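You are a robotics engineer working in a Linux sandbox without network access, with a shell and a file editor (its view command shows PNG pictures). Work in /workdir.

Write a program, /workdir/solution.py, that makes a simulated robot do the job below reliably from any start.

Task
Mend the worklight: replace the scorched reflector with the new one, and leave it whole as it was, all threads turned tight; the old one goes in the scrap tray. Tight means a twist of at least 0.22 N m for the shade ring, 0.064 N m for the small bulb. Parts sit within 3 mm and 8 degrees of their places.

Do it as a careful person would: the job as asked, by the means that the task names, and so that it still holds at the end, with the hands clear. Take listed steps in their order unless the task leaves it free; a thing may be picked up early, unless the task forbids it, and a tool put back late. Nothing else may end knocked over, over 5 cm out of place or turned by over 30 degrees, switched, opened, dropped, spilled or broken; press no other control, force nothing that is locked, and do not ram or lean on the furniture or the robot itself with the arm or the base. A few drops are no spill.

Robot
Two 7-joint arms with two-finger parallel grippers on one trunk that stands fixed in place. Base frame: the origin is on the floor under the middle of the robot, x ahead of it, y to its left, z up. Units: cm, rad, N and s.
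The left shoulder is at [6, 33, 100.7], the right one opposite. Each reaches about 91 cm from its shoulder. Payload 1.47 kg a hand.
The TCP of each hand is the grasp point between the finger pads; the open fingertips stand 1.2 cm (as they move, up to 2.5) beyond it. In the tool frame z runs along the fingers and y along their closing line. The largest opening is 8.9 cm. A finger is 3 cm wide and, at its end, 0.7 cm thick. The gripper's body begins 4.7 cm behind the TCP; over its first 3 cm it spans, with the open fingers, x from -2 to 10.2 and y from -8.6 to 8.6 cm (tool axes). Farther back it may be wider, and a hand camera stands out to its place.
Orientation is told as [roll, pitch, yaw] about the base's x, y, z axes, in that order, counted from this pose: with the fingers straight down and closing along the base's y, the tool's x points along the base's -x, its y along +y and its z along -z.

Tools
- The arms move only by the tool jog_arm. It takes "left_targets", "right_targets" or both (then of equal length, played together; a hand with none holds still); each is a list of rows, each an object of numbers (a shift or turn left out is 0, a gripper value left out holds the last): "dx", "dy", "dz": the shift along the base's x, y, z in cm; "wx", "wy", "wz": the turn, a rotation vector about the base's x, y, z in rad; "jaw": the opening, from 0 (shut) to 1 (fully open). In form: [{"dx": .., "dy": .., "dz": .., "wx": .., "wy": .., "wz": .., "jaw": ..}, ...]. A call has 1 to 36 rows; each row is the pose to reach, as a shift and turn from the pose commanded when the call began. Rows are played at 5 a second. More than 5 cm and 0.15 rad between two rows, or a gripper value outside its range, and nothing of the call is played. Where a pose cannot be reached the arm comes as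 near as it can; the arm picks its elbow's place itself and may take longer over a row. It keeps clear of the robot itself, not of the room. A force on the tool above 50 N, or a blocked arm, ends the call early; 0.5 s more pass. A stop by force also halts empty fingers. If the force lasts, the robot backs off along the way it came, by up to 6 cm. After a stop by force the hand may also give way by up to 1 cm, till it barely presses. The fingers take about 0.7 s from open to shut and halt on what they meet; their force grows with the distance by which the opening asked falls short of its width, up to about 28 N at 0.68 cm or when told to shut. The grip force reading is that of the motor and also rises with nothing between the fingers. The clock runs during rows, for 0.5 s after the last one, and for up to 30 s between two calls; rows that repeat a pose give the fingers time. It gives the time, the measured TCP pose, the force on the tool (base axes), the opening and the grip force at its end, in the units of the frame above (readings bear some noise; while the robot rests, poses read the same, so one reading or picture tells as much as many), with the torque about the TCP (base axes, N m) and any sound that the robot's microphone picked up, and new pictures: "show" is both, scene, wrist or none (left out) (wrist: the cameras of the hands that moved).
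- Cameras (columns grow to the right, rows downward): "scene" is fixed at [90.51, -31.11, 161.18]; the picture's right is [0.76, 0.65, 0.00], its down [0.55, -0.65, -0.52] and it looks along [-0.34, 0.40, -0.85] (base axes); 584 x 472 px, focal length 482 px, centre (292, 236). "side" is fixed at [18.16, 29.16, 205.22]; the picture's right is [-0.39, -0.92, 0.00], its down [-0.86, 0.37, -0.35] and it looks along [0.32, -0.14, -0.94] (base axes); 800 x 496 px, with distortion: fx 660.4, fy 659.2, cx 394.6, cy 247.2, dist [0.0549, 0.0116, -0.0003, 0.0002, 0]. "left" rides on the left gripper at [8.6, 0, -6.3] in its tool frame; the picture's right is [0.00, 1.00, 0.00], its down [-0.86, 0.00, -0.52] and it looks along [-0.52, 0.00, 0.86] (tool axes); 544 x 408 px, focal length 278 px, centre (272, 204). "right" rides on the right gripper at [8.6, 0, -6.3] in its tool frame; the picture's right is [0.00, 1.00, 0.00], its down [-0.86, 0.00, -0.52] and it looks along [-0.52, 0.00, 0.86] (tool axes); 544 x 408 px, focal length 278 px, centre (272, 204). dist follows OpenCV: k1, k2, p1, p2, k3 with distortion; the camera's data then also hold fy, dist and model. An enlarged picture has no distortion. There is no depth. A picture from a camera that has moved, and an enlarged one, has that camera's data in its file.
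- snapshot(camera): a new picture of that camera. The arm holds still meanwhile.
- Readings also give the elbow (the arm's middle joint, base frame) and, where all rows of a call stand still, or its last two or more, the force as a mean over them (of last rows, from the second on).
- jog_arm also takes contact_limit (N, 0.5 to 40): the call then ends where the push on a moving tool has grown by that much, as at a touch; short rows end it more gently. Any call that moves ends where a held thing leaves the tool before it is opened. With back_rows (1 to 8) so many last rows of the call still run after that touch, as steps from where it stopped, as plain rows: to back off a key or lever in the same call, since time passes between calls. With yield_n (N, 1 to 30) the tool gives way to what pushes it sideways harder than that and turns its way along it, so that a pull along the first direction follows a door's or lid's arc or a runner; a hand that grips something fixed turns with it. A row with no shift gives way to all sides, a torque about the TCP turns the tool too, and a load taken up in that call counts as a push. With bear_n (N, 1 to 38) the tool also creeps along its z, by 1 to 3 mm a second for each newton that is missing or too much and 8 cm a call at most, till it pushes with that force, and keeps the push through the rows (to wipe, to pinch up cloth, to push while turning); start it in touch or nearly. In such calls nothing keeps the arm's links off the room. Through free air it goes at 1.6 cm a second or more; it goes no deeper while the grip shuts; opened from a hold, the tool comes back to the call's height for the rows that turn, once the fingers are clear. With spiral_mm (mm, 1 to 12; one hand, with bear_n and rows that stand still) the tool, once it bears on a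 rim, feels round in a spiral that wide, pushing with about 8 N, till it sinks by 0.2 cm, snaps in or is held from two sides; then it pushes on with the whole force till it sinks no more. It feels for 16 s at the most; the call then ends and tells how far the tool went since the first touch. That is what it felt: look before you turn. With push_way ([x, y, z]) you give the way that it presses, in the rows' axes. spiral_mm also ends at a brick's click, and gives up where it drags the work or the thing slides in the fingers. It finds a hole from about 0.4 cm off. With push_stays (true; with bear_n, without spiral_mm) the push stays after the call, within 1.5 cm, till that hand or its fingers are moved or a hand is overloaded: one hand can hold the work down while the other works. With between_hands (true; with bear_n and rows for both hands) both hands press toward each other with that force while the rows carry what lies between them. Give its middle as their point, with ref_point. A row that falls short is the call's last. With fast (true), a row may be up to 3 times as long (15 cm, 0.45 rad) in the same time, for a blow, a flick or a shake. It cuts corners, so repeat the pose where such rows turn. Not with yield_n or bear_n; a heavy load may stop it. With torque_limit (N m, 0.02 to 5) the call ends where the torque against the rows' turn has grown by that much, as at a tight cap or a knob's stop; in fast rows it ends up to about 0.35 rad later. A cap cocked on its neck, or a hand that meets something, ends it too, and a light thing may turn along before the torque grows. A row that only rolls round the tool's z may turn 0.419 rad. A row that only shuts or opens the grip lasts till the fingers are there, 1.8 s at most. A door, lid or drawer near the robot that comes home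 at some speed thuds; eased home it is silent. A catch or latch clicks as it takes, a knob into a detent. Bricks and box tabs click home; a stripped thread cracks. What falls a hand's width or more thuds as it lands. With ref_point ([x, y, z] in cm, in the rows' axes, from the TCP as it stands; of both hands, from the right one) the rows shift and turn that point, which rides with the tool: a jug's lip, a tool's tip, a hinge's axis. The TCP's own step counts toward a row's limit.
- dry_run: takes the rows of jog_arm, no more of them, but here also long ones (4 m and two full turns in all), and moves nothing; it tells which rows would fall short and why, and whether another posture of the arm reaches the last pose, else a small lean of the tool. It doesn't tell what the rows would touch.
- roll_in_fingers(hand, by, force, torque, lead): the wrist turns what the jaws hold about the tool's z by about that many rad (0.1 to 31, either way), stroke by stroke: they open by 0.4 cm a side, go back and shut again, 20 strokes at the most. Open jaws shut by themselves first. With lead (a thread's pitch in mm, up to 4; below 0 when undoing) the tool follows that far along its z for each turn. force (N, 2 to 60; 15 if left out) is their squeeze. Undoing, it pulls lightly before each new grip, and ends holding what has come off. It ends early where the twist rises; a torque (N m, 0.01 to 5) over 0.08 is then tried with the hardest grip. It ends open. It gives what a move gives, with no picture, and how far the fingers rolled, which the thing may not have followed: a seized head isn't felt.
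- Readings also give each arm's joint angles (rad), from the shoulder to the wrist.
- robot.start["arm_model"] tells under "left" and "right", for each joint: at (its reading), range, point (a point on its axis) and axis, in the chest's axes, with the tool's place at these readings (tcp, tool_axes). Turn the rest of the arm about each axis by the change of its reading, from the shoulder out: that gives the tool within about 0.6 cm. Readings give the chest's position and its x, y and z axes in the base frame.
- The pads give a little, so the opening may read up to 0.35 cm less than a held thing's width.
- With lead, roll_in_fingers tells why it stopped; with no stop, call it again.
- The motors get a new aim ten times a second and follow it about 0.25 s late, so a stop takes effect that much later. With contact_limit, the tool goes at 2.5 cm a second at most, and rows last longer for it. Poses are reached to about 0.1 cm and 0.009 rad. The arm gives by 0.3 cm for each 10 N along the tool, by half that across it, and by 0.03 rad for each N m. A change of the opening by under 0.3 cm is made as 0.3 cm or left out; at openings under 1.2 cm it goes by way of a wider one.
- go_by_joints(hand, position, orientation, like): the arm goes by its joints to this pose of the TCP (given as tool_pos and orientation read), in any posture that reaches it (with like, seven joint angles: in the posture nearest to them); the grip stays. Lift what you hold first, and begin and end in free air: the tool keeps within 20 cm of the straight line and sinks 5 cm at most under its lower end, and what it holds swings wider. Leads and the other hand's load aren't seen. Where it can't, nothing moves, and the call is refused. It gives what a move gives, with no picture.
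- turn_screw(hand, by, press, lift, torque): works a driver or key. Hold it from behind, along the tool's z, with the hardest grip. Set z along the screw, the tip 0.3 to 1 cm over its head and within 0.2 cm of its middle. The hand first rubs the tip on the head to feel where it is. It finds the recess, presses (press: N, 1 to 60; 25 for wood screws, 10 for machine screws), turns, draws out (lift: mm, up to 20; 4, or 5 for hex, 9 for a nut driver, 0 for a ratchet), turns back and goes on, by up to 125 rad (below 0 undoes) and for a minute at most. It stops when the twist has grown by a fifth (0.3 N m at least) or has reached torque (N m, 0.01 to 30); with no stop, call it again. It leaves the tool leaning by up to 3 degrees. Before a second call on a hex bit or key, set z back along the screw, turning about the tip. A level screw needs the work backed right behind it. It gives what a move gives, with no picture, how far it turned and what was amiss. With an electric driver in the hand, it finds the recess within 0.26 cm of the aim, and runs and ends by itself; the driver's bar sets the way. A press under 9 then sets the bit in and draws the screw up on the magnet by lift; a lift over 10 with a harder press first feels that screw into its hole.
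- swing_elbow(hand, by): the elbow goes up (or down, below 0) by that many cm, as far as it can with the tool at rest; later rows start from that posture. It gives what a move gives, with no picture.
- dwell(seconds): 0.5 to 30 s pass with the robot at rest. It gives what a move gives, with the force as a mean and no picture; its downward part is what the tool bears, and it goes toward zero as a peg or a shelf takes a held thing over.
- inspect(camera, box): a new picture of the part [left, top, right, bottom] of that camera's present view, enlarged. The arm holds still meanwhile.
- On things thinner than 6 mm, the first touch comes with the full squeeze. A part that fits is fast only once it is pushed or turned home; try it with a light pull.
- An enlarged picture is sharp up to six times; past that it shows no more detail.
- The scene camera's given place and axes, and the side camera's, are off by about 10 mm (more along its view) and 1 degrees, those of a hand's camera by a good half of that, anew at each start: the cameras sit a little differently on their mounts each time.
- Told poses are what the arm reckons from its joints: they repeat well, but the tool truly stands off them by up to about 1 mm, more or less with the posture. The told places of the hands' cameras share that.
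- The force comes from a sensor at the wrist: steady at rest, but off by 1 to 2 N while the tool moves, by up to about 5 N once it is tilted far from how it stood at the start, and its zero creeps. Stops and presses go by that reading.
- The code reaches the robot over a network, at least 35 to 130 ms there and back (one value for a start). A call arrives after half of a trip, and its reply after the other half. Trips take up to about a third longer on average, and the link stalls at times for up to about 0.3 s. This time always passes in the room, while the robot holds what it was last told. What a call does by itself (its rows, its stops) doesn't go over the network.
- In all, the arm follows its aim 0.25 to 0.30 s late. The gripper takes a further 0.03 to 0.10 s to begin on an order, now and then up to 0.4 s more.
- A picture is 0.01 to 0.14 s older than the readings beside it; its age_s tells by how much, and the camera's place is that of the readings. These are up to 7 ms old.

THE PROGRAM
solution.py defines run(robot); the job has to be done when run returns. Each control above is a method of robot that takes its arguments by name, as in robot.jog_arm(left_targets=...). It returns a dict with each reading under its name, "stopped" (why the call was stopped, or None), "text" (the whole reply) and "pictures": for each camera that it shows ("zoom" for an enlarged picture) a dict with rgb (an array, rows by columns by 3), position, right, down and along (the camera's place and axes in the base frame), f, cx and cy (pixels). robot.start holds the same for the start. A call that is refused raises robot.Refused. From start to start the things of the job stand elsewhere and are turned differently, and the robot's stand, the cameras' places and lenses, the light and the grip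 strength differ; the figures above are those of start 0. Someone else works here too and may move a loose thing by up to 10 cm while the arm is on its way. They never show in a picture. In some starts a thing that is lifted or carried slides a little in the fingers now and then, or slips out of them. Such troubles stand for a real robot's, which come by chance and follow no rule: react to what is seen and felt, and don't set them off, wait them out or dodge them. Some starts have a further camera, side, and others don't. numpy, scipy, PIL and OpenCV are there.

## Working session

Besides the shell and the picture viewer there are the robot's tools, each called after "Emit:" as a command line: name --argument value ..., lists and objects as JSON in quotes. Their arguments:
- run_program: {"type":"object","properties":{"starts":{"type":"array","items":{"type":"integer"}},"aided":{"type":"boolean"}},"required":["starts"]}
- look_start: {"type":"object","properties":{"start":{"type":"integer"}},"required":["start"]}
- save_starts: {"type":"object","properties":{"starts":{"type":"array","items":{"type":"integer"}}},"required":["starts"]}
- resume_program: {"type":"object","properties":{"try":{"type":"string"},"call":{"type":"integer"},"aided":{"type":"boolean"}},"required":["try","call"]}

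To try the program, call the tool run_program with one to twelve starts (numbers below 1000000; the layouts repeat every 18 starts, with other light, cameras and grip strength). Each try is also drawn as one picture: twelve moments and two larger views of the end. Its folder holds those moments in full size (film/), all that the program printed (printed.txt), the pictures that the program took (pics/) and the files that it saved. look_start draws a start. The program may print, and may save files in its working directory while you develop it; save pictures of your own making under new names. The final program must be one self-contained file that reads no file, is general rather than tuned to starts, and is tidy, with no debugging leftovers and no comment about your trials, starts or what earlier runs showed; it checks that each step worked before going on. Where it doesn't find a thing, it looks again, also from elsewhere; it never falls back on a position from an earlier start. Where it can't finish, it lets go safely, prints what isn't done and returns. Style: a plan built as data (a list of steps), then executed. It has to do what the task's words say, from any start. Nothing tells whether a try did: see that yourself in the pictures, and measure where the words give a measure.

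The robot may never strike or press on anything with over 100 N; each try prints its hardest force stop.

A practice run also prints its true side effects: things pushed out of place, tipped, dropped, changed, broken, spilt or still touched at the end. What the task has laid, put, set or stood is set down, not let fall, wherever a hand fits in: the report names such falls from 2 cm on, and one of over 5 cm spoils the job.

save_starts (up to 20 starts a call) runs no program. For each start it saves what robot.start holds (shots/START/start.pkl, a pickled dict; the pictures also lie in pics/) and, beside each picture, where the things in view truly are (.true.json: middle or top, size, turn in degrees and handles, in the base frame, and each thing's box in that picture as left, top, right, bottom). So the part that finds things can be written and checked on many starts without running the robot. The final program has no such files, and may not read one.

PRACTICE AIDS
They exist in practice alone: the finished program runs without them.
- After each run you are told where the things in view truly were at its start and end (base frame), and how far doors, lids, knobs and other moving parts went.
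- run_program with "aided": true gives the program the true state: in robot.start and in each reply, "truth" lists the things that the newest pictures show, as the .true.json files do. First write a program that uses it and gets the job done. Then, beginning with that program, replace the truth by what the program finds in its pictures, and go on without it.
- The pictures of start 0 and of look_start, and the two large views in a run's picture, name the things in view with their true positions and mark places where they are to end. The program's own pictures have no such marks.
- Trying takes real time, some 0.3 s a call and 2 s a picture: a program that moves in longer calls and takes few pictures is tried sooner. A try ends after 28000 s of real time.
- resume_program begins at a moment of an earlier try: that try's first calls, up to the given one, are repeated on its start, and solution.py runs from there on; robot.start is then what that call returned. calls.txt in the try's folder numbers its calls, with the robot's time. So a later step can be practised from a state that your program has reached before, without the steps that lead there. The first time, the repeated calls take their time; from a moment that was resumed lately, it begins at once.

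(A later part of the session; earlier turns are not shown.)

```bash
cd /workdir && sed -n 420,1000p solution.py
```

```text
        return self.shape.tone == 0 or self.shape.tone * (tone - ground) > 0.1

    def hides(self, points, eye):
        """Which of the points are hidden from the eye by this thing."""
        if not len(points):
            return np.zeros(0, bool)
        rays = points[:, None] + np.arange(0.3, 14, 0.08)[:, None] * unit(eye - points)[:, None]
        local = (rays - self.foot) @ self.frame
        cells = np.stack([np.hypot(local[..., 0], local[..., 1]), local[..., 2] + Shape.CELL], -1) / Shape.CELL
        return sample(self.shape.solid, np.rint(cells)).any(1)

    def silhouette(self, eye):
        """Points where the flank turns away from the eye, and its normals there."""
        corners = np.array(self.shape.flank)
        lengths = np.concatenate([[0], np.cumsum(np.linalg.norm(np.diff(corners, axis=0), axis=1))])
        curve, steps = interpolate.PchipInterpolator(lengths, corners), np.arange(0, lengths[-1], 0.004)
        (r, z), (dr, dz) = curve(steps).T, unit(curve(steps, 1)).T
        sight = (eye - self.foot) @ self.frame
        cos = (r + dr / np.maximum(dz, 1e-3) * (sight[2] - z)) / max(np.hypot(*sight[:2]), 1e-3)
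        angle = np.arccos(np.clip(cos, -1, 1))
        travelled = np.cumsum(np.hypot(0.004, r * np.gradient(angle)))
        keep = (np.abs(cos) < 1) & (np.diff(travelled // 0.25, prepend=-1) > 0)
        r, z, dr, dz = (np.tile(values[keep], 2)[:, None] for values in (r, z, dr, dz))
        angle = bearing(sight) + np.concatenate([angle[keep], -angle[keep]])
        outward = np.stack([np.cos(angle), np.sin(angle)], -1) @ self.frame[:, :2].T
        return self.foot + r * outward + z * self.axis, dz * outward - dr * self.axis

    def outline(self, view, blockers=()):
        """The edges that the view should show of this thing: points, normals in the picture, contrasts."""
        pieces = []
        for r, z, contrast in self.shape.circles:
            angles = np.linspace(0, 2 * np.pi, int(30 + 12 * r), endpoint=False)
            points = self.at(z) + r * np.stack([np.cos(angles), np.sin(angles)], -1) @ self.frame[:, :2].T
            pixels = view.project(points)
            normals = unit(np.roll(pixels, 1, 0) - np.roll(pixels, -1, 0))[:, ::-1] * (1, -1)
            normals *= np.sign(np.sum(normals * (pixels - pixels.mean(0))))
            pieces.append((points, normals, np.full(len(points), contrast)))
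        if self.shape.flank:
            points, normals = self.silhouette(view.eye)
            pieces.append((points, unit(normals @ view.axes[:2].T), np.zeros(len(points))))
        points, normals, contrasts = map(np.concatenate, zip(*pieces))
        keep = np.ones(len(points), bool)
        for other in (self, *blockers):
            keep &= ~other.hides(points, view.eye)
        return points[keep], normals[keep], contrasts[keep]


def sightings_of(views, things, blockers=()):
    """Each thing in each view, with all that may hide it there."""
    return [(view, thing, [other for other in (*things, *blockers) if other is not thing])
            for view in views for thing in things]


def search(view, things, shifts, blur, blockers=()):
    """How well the outline of the things agrees with the picture's edges, for each shift of them."""
    outlines = [thing.outline(view, others) for _, thing, others in sightings_of([view], things, blockers)]
    points, normals, contrasts = map(np.concatenate, zip(*outlines))
    lines = view.lines(max(round(4 * blur * view.scale(things[0].middle)), 3) / 4)
    nx, ny = normals.T
    share = 0.5 * np.abs(contrasts)
    wanted = np.stack([(nx * nx - ny * ny) * (1 - share), 2 * nx * ny * (1 - share),
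                       -nx * contrasts * share, -ny * contrasts * share], -1)
    scores = []
    for some in np.array_split(shifts, len(shifts) // 2000 + 1):
        moved = points + some[:, None]
        seen = view.shows(moved)
        agreement = (sample(lines, view.project(moved)) * wanted).sum(-1) * seen
        scores.append(agreement.sum(1) / np.maximum(seen.sum(1), 0.7 * len(points)))
    return np.concatenate(scores)


def level_shifts(span, step):
    steps = np.arange(-span, span + step / 2, step)
    return np.array([(x, y, 0.0) for x in steps for y in steps if np.hypot(x, y) <= span + step / 2])


class Match:
    """The edges of a picture that lie nearest to a thing's outline."""

    def __init__(self, view, thing, reach, blockers):
        self.view, self.thing, self.scale = view, thing, view.scale(thing.at(thing.shape.height))
        points, normals, contrasts = thing.outline(view, blockers)
        seen = view.shows(points)
        points, self.normals, contrasts = points[seen], normals[seen], contrasts[seen, None]
        self.local = (points - thing.foot) @ thing.frame
        self.pixels, self.strength = view.project(points), np.zeros(len(points))
        if len(points):
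            self.find_edges(max(reach * self.scale, 2.0), contrasts)

    def find_edges(self, reach, contrasts):
        grain = np.sqrt(self.view.focal / 278)
        offsets = np.arange(-np.ceil(2 * reach) - 2, np.ceil(2 * reach) + 3) / 2
        across = self.pixels[:, None] + offsets[:, None] * self.normals[:, None]
        along = self.normals[:, None, ::-1] * (grain, -grain)
        profiles = np.mean([sample(self.view.tones, across + k * along) for k in (-1.5, 0, 1.5)], 0)
        slopes = (profiles[:, :-2] - profiles[:, 2:]) * grain
        steep = np.where(contrasts == 0, np.sqrt((slopes ** 2).mean(-1)), np.maximum(contrasts * slopes.mean(-1), 0))
        before, here, after = steep[:, :-2], steep[:, 1:-1], steep[:, 2:]
        strength = here ** 2 / (here ** 2 + 0.04 ** 2) * ((here > before) & (here >= after))
        best = (strength * np.exp(-(offsets[2:-2] / reach) ** 2)).argmax(1)
        before, here, after, self.strength = (a[np.arange(len(a)), best] for a in (before, here, after, strength))
        fine = np.clip((after - before) / np.maximum(2 * here - before - after, 1e-6) / 4, -0.25, 0.25)
        self.pixels = self.pixels + (offsets[2:-2][best] + fine)[:, None] * self.normals

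    def misses(self):
        """How far the outline lies from those edges, in pixels."""
        points = self.thing.foot + self.local @ self.thing.frame.T
        return ((self.view.project(points) - self.pixels) * self.normals).sum(-1)


def fit_edges(sightings, apply, spreads, reaches):
    """Adjust some values until outlines and edges agree; gives the share of each outline that was found.

    apply(values) moves things or cameras; spreads tell how far each value is likely to be from zero;
    reaches tell, round by round, how far from the outline to look for edges.
    """
    spreads = np.array(spreads, float)
    values = np.zeros(len(spreads))

    def misses(at):
        apply(at * spreads)
        return np.concatenate([match.misses() for match in matches])

    for reach in reaches:
        matches = [Match(view, thing, reach, blockers) for view, thing, blockers in sightings]
        strength = np.concatenate([match.strength for match in matches])
        noise = np.concatenate([np.full(len(match.strength), 0.5 + 0.03 * match.scale) for match in matches])
        width = np.concatenate([np.full(len(match.strength), max(reach * match.scale, 1.5)) for match in matches])
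        here = misses(values)
        slopes = np.stack([(misses(values + 1e-3 * e) - here) / 1e-3 for e in np.eye(len(values))], -1)
        step = np.zeros(len(values))
        for tightness in (1.0, 0.7, 0.5, 0.35, 0.35):
            weights = strength / noise ** 2 / (1 + ((here + slopes @ step) / (tightness * width)) ** 2) ** 2 / 4
            step = -np.linalg.solve(slopes.T @ (weights[:, None] * slopes) + np.eye(len(values)),
                                    slopes.T @ (weights * here) + values)
        values += step
        apply(values * spreads)
    return [float(np.sum(m.strength * (np.abs(m.misses()) < 0.6 + 0.04 * m.scale)) / max(len(m.strength), 30))
            for m in matches]


def shifter(things, axes):
    """For fit_edges: moves the things together along these directions."""
    homes = [thing.foot.copy() for thing in things]

    def apply(values):
        for thing, home in zip(things, homes):
            thing.foot = home + values @ np.array(axes, float)
    return apply


def tilter(thing, frame, pivot):
    """For fit_edges: shifts a thing along the three axes of a frame, and tilts it about the first two."""
    foot, axis = thing.foot.copy(), thing.axis.copy()

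    def apply(values):
        tilt = turn(frame[:, :2] @ values[3:])
        thing.foot, thing.axis = pivot + tilt @ (foot - pivot) + frame @ values[:3], tilt @ axis
    return apply


def locate(views, things, span, blockers=()):
    """Shift things that stand together to where the pictures show them; tells whether they were found."""
    shifts = level_shifts(span, 0.2)
    scores = search(views[0], things, shifts, 0.13, blockers)
    if scores.max() < min(thing.shape.likeness for thing in things):
        return False
    shifter(things, np.eye(3))(shifts[scores.argmax()])
    refine(views, things, blockers)
    return True


def refine(views, things, blockers=()):
    """Slide things over the table, and swivel a lying one, until they fit the pictures."""
    sightings, first = sightings_of(views, things, blockers), things[0]
    if first.lying:
        move = tilter(first, np.roll(np.eye(3), 1, 1), first.at(0.6 * first.shape.height))
        fit_edges(sightings, move, [0.01, 0.3, 0.3, 0.15, 0.001], [0.45, 0.3, 0.2, 0.12])
    else:
        fit_edges(sightings, shifter(things, np.eye(3)[:2]), [0.3, 0.3], [0.3, 0.2, 0.12])


def fit_held(views, thing, reaches):
    """Fit the place and the tilt of a thing between the fingers; gives the share of its outline that was found."""
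    rot = views[0].tool_rot
    move = tilter(thing, rot, views[0].tool_pos + rot[:, 2])
    return min(fit_edges(sightings_of(views, [thing]), move, [0.3, 0.15, 0.3, 0.05, 0.06], reaches))


def find_held(view, thing):
    """Find a thing that may have slid or tipped between the fingers; tells whether it is there.

    Most likely it has stayed as it was, or slid along the fingers; a shift across them needs more proof.
    """
    rot = view.tool_rot
    pads = view.tool_pos + rot[:, 2]
    move, grip = tilter(thing, rot, pads), (pads - thing.foot) @ thing.axis
    gripped = thing.at(grip)
    slides = np.array([(x, y, z) for x in np.arange(-1.6, 1.7, 0.2) for y in (-0.2, 0, 0.2)
                       for z in np.arange(-0.9, 3.1, 0.3)])
    guesses = []
    for sway in (-0.12, 0, 0.12):
        for tip in np.arange(-0.4, 0.41, 0.1):
            move(np.array([0, 0, 0, sway, tip]))
            scores = search(view, [thing], slides @ rot.T, 0.15)
            guesses.append((scores.max() - 0.25 * np.hypot(sway, tip), [*slides[scores.argmax()], sway, tip]))
    fits = []
    for handicap, guess in [(0.0, np.zeros(5))] + [(0.05, guess) for _, guess in sorted(guesses)[-7:]]:
        move(np.array(guess))
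        support = fit_held([view], thing, [0.35, 0.25, 0.2, 0.12])
        across = abs((thing.at(grip) - gripped) @ rot[:, 0])
        fits.append((support - handicap - min(0.3 * across, 0.12), thing.foot, thing.axis))
    support, thing.foot, thing.axis = max(fits, key=lambda fit: fit[0])
    return support > 0.33


# ---------------------------------------------------------------- the worklight

def box(inner, outer, low, high):
    return [(inner, low), (outer, low), (outer, high), (inner, high)]


STAND = Shape([box(0, 6, 0, 1.2), box(0, 0.6, 1.2, 7), box(0, 2.4, 7, 8.4), box(1.45, 1.95, 8.4, 10.55)],
              [(2.0, 10.45, 1), (1.45, 10.52, -1)], likeness=0.42)
REFLECTOR = Shape([[(2.06, 0), (3.3, 0), (6.85, 1.5), (6.85, 3), (6.75, 3), (6.75, 1.55), (3.3, 0.15), (2.06, 0.15)]],
                  [(6.84, 3, 1), (2.06, 0.18, 0)], likeness=0.45)
RING = Shape([box(2.02, 2.87, 0, 1.1), box(2.02, 2.4, 1.1, 1.9)],
             [(2.94, 0.04, -1), (2.83, 1.1, 0), (2.43, 1.81, 0), (2.33, 1.92, 0), (2.02, 1.92, 0), (2.01, 0.12, 1)],
             likeness=0.47, tone=-1)
BULB_FLANK = [(1.32, 0.5), (1.32, 1.2), (1.34, 2.0), (1.5, 2.69), (1.81, 3.49), (2.09, 4.31), (2.23, 5.1), (2.14, 6.0),
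              (1.65, 6.85), (0.88, 7.32), (0, 7.4)]
BULB = Shape([[(0, 0), *((max(r - 0.12, 0), z - 0.05) for r, z in BULB_FLANK)]],
             [(1.32, 0.5, 1), (1.34, 2.27, 1)], likeness=0.42, tone=1, flank=BULB_FLANK, on_side=(1.4, 1.28))
GUARD = Shape([box(2.55, 2.66, 0, 1.15), box(2.55, 2.66, 3.6, 4.85), box(0, 0.9, 6.95, 7.25)],
              [(0.92, 7.29, 1), (2.71, 4.85, 1), (2.55, 4.85, -1), (2.68, 3.57, 0), (2.71, 1.19, 1), (2.55, 1.19, -1),
               (2.66, -0.1, 0)], likeness=0.27, on_side=(1.57, 2.68))
TRAY_SIZE = np.array([19.0, 20.0, 3.5])
TRAY_FLOOR = 0.4


@dataclass
class Hold:
    """How a part lies in a hand: its foot and its axis, in the hand's own axes."""
    arm: Arm
    foot: np.ndarray
    axis: np.ndarray

    @property
    def depth(self):
        """How far the foot of the upright part is below the TCP."""
        return -self.foot @ self.axis

    @property
    def lean(self):
        """The angle between the hand and the part; below zero, the camera is toward the part's foot."""
        return float(np.arctan2(self.axis[0], -self.axis[2]))

    @property
    def can_stand(self):
        """Whether the hand stays clear of the table when it stands the part on it."""
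        return -0.95 < self.lean < 1.3

    def pose(self, foot, yaw, axis=UP):
        """The pose of the hand that has the part at this place, turned by yaw from the way that the part leans."""
        rot = turn(turn_between(UP, axis)) @ tool_rotation(yaw + bearing(axis)) @ turn(turn_between(self.axis, -UP))
        return foot - rot @ self.foot, rot


@dataclass
class Thread:
    """Pitch in mm; the squeeze for running it; the twists that are snug and tight; push and step to tighten."""
    pitch: float
    squeeze: float
    snug: float
    tight: float
    push: float
    step: float


@dataclass(eq=False)
class Part(Thing):
    """Seat and entry are heights of its foot above the table: when home, and when just put on.

    It is held across its width, with the TCP at the grip height above its foot and aside from its axis.
    """
    seat: float = 0.0
    entry: float = 0.0
    grip: float = 0.0
    aside: float = 0.0
    width: float = 0.0
    opening: float = 0.0
    thread: Thread = None
    place: str = "lamp"
    hold: Hold = None
    yaw: float = None
    not_at: list = field(default_factory=list)
    blocked_leans: list = field(default_factory=list)

    @property
    def leans(self):
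        """The angles to its axis at which a hand may take it, the better ones first."""
        if self.lying:
            leans = -0.8, 1.0, 1.2, 0.8, -1.45, 1.45, -1.15, -1.85, 1.85
            return [lean for lean in leans if not np.isclose(lean, self.blocked_leans).any()]
        if self.aside:
            return 0, 0.15, 0.3, 0.45
        return (0,) if self.place == "lamp" else (0, 0.2, -0.2, 0.4, -0.4, 0.6)

    @property
    def hover(self):
        """A height for the TCP at which the fingers are clear of it and the camera sees it well."""
        return self.hull()[:, 2].max() + (5.3 if self.aside else 4.3)

    def hold_for(self, arm, lean=0.0, side=1, lying=False):
        """The hold that a hand gets which leans about its closing line."""
        tip, rot = fingertip(self.width), turn([0, lean, 0])
        if lying:
            return Hold(arm, rot.T @ [0, 0, self.grip - 0.3] + [0, 0, tip - 1.1], rot.T @ -UP)
        dip = tip * np.cos(lean) + 1.5 * abs(np.sin(lean)) - tip
        return Hold(arm, rot.T @ [0, side * self.aside, self.grip + dip], rot.T @ -UP)

    def follow_hand(self):
        arm = self.hold.arm
        self.foot, self.axis = arm.pos + arm.rot @ self.hold.foot, arm.rot @ self.hold.axis

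    def note_hold(self, arm):
        self.hold = Hold(arm, (self.foot - arm.pos) @ arm.rot, self.axis @ arm.rot)


# ---------------------------------------------------------------- the bench

CELL = 0.5
GRID = np.stack(np.meshgrid(np.arange(25, 100, CELL), np.arange(-75, 75, CELL), indexing="ij"), -1)


def grid_at(z):
    return np.dstack([GRID, np.full(GRID.shape[:2], z)])


def cells_of(points):
    index = np.rint((points[..., :2] - GRID[0, 0]) / CELL).astype(int)
    return tuple(np.moveaxis(np.clip(index, 0, np.array(GRID.shape[:2]) - 1), -1, 0))


def distances_from(point):
    return np.linalg.norm(GRID - point[:2], axis=-1)


def clearance(cells):
    """How far each of these cells lies from the nearest other one."""
    return ndimage.distance_transform_edt(cells) * CELL


def plan_view(view, z):
    """The picture as it falls on a level plane: its colours there, and where it shows any."""
    points = grid_at(z)
    return sample(cv2.GaussianBlur(view.rgb, (0, 0), 1.0), view.project(points)) + 4, view.shows(points)


def is_green(colours):
    return (colours[..., 1] - colours[..., 0]) > 0.04 * colours.sum(-1)


def is_red(colours):
    return colours @ (1, -2, 1) > 0.2 * colours.sum(-1)


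def is_table(colours):
    return (colours[..., 0] > 1.085 * colours[..., 1]) & ~is_red(colours)


def colour_cast(view):
    """The tint of the palest things in a wide view."""
    colours = view.rgb.reshape(-1, 3) + 4
    colours = colours[colours.min(1) > np.percentile(colours.min(1), 75) - 1]
    colours = colours[colours.max(1) < max(254, np.percentile(colours.max(1), 10) + 1)]
    return np.median(colours / colours.mean(1, keepdims=True), 0)


def agreement(views, z):
    """How alike neighbouring views of one hand look round each cell of a level plane: 1 where a surface lies in it."""
    def detail(view):
        colours, seen = plan_view(view, z)
        tones = cv2.GaussianBlur(np.log(colours.mean(-1) + 10), (0, 0), 0.7)
        return np.tanh(25 * np.gradient(tones, axis=1)), seen

    details, best = [detail(view) for view in views], np.zeros(GRID.shape[:2])
    for k in range(len(views) - 1):
        if views[k].arm is views[k + 1].arm:
            (a, seen_a), (b, seen_b) = details[k:k + 2]
            ab, aa, bb = (cv2.GaussianBlur(pair * seen_a * seen_b, (0, 0), 4) for pair in (a * b, a * a, b * b))
            best = np.maximum(best, seen_a * seen_b * 2 * ab / (aa + bb + 0.04))
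    return best


def table_height(views):
    return float(max(np.arange(60, 88, 1.0), key=lambda z: np.sum(agreement(views, z) ** 3)))


def raised_surfaces(views, table, known):
    """The cells, other than the known ones, over which the views show a broad surface well above the table."""
    raised = np.any([agreement(views, z) > 0.62 for z in table + np.arange(5, 20, 0.5)], 0)
    patches, _ = ndimage.label(raised & ~known)
    broad = (np.bincount(patches.ravel())[patches] * CELL ** 2 > 50) & (patches > 0)
    return ndimage.binary_dilation(broad, iterations=4)


def find_green_base(views, table, shade):
    """Where the lamp's green base stands, roughly, or None. A shade of the given radius hides part of it."""
    plans = [plan_view(view, table + 1.2) for view in views]
    green = np.any([is_green(colours) & seen for colours, seen in plans], 0)
    if not green.any():
        return None
    places = grid_at(table)[clearance(~green) < STAND.radius]
    cells = places[:, None] + level_shifts(STAND.radius - 0.5, 0.75)
    scores = np.zeros(len(places))
    for view, (colours, seen) in zip(views, plans):
        growth = (view.eye[2] - table - 1.2) / (view.eye[2] - table - 10.5)
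        middles = view.eye + growth * (places - view.eye)
        in_sight = np.linalg.norm((cells - middles[:, None])[..., :2], axis=-1) > growth * shade
        scores += ((np.where(is_green(colours), 1.0, -0.7) * seen)[cells_of(cells)] * in_sight).mean(1)
    return places[scores.argmax()] if scores.max() > 0.1 else None


@dataclass
class Tray:
    foot: np.ndarray
    yaw: float

    def corners(self, height=0.0):
        signs = np.array([(1, 1, 0), (-1, 1, 0), (-1, -1, 0), (1, -1, 0)])
        return self.foot + height * UP + (signs * TRAY_SIZE / 2) @ turn(self.yaw * UP).T

    def covers(self, margin):
        local = (grid_at(0) - self.foot) @ turn(self.yaw * UP)
        return (np.abs(local[..., :2]) < TRAY_SIZE[:2] / 2 + margin).all(-1)


def find_tray(views, table, blockers=()):
    """The red tray, or None."""
    votes = np.zeros(GRID.shape[:2], np.float32)
    for view in views:
        colours, seen = plan_view(view, table + 2.5)
        seen &= ~shadow(view, blockers, table + 2.5)
        steepness = (view.eye[2] - table) / np.linalg.norm(grid_at(table) - view.eye, axis=-1)
        votes += np.where(is_red(colours), 1.0, -1.0) * seen * steepness ** 6
    votes = np.tanh(4 * votes)
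    best = (-np.inf, None)
    offsets = np.dstack([*np.mgrid[-36:37, -36:37] * CELL, np.zeros((73, 73))])
    for yaw in np.arange(-np.pi / 4, np.pi / 4, 0.06):
        beyond = (np.abs(offsets @ turn(yaw * UP))[..., :2] - TRAY_SIZE[:2] / 2).max(-1)
        pattern = np.select([beyond < -2.5, beyond < 0.3, beyond < 2.5], [0.3, 1.0, -1.0])
        scores = cv2.filter2D(votes, -1, pattern / np.abs(pattern).sum(), borderType=cv2.BORDER_CONSTANT)
        if scores.max() > best[0]:
            best = (scores.max(), Tray(at_height(GRID.reshape(-1, 2)[scores.argmax()], table), yaw))
    return best[1] if best[0] > 0.45 else None


def shadow(view, things, z, margin=0.5):
    """The cells of a level plane that these things hide from the view."""
    hidden = np.zeros(GRID.shape[:2], bool)
    for thing in things:
        for r, height in thing.shape.section:
            point = thing.at(height)
            growth = (view.eye[2] - z) / max(view.eye[2] - point[2], 1.0)
            hidden |= distances_from(view.eye + growth * (point - view.eye)) < growth * r + margin
    return hidden


class Bench:
    """The table top: its height, where it is bare, and where other people's things are."""

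    def __init__(self, views, height, things, tray):
        self.height = height
        nearest, colours = np.full(GRID.shape[:2], np.inf), np.full((*GRID.shape[:2], 3), 4.0)
        for view in views:
            plan, seen = plan_view(view, height)
            distance = np.where(seen & ~shadow(view, things, height), distances_from(view.eye), np.inf)
            better = distance < nearest
            colours[better], nearest[better] = plan[better] / colour_cast(view), distance[better]
        beside = np.min([distances_from(thing.foot) - thing.shape.radius for thing in things], 0)
        self.bare = is_table(colours) | tray.covers(2.5) | (beside < 1.5)
        self.bare |= ~ndimage.binary_opening(~self.bare, np.ones((2, 2)))
        solid = ndimage.binary_erosion(self.bare, np.ones((5, 1)))
        front = int(np.median(solid.argmax(0)[solid.any(0)]))
        self.bare &= ~raised_surfaces(views, height, tray.covers(4.0) | (beside < 5))
        self.clutter = ~self.bare & (beside > np.where(nearest < np.inf, 2.5, 7))
        self.clutter[:front + 8] = self.bare[:front] = self.bare[:, [0, -1]] = False
        tones = np.log(colours + 10)
        specks = np.abs(tones - ndimage.median_filter(tones, (7, 7, 1))).max(-1) * (beside > 2.5) * ~tray.covers(2.5)
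        self.litter = ndimage.maximum_filter(ndimage.gaussian_filter(specks, 1.0), 15)
        self.gloom = np.maximum(60 - colours.mean(-1), 0)

    def resting_places(self, radius, things, tray):
        """Bare places where a part of this radius can stand, and how littered, dark or cramped each of them is."""
        to_edge = clearance(self.bare) - radius
        to_things = clearance((self.tops(things, tray, 0.0) <= self.height) & ~tray.covers(0.0)) - radius
        flaws = 100 * self.litter + 0.3 * self.gloom
        flaws += 4 * np.maximum(4 - to_edge, 0) + 1.5 * np.maximum(8.5 - to_edge, 0)
        flaws += 3 * np.maximum(5 - to_things, 0) + 0.8 * np.maximum(9.5 - to_things, 0)
        good = (to_edge > 1.5) & (to_things > 1.3)
        good[1::2] = good[:, 1::2] = False
        return grid_at(self.height)[good], flaws[good]

    def tops(self, things, tray, margin, clutter_height=25.0):
        """How high the things stand above each cell, with a margin round them."""
        near_clutter = clearance(~self.clutter) < 2.5 * margin
        tray_walls = tray.covers(margin + 0.7) & ~tray.covers(-1.3)
        tops = self.height + np.maximum(clutter_height * near_clutter, TRAY_SIZE[2] * tray_walls)
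        for thing in things:
            for r, z in thing.shape.section:
                point = thing.at(z)
                top = point[2] + r * np.hypot(*thing.axis[:2])
                tops = np.maximum(tops, top * (distances_from(point) < r + margin))
        return tops


def hand_underside(opening):
    """Points on the lower side of the hand, in its own axes."""
    half = opening / 2
    fingers = [(fingertip(opening), 1.5, -1.5, half + 0.8), (0.0, 1.5, -1.5, half + 1.5), (-1.8, 1.6, -1.6, half + 3.0),
               (-3.0, 1.6, -1.6, half + 4.2)]
    body = [(-4.7, 2.2, -2.2, 4.6), (-7.0, 3.2, -3.2, 5.4), (-10.0, 4.0, -4.0, 5.4), (-8.0, -2.0, -5.3, 2.2)]
    camera = [(-4.7, 10.2, 6.6, 1.8), (-7.0, 7.0, 2.0, 1.0)]
    return np.array([(x, y, z) for z, front, back, wide in fingers + body + camera
                     for x in np.linspace(back, front, 5) for y in np.linspace(-wide, wide, 9)])


def hand_fits(tops, table, pos, rot, opening):
    """Whether the hand in this pose stays above a height map; only the fingertips may come close to the table."""
    points = pos + hand_underside(opening) @ rot.T
    below = tops[cells_of(points)]
    margins = np.where(below > table, 0.5, 0.15 * np.linalg.norm(points - pos, axis=1) - 0.8)
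    return bool(np.all(points[:, 2] > below + margins))


# ---------------------------------------------------------------- what is where

class Scene:
    """The things of the job, as far as pictures and touches have shown them."""

    def __init__(self):
        lip = dict(seat=8.4, entry=8.4, grip=3.9, aside=6.65, width=0.5, opening=2.2)
        self.stand = Thing("worklight", STAND)
        self.old = Part("scorched reflector", REFLECTOR, **lip)
        self.new = Part("new reflector", REFLECTOR, **lip, place="unknown")
        self.ring = Part("shade ring", RING, seat=8.6, entry=9.45, grip=2.3, width=5.7, opening=7.0,
                         thread=Thread(pitch=2.5, squeeze=20, snug=0.13, tight=0.36, push=10, step=0.05))
        self.bulb = Part("small bulb", BULB, seat=8.6, entry=9.6, grip=5.4, width=4.4, opening=6.2,
                         thread=Thread(pitch=3.6, squeeze=15, snug=0.05, tight=0.16, push=5, step=0.012))
        self.guard = Part("wire guard", GUARD, seat=9.75, entry=9.9, grip=4.6, width=5.35, opening=7.0)
        self.parts = [self.old, self.new, self.ring, self.bulb, self.guard]
        self.tray = self.bench = None

    @property
    def table(self):
        return float(self.stand.foot[2])

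    def lamp(self):
        return [self.stand, *(part for part in self.parts if part.place == "lamp")]

    def things(self, but=()):
        """All that stands in a known place."""
        placed = [part for part in self.parts if part.place not in ("hand", "unknown")]
        return [thing for thing in (self.stand, *placed) if thing not in but]

    def group(self, thing):
        """The thing, with all that is fixed to it."""
        return self.lamp() if thing in self.lamp() else [thing]

    def blockers(self, things):
        """What may hide these things from a camera."""
        others = [part for part in self.parts if part.place == "hand"] + self.things()
        return [other for other in others if other not in things and level_gap(other.foot, things[0].foot) < 18]

    def set_lamp(self, foot):
        self.stand.foot = foot
        for part in self.lamp()[1:]:
            part.foot, part.axis = foot + part.seat * UP, UP

    def locate(self, views, thing, span):
```

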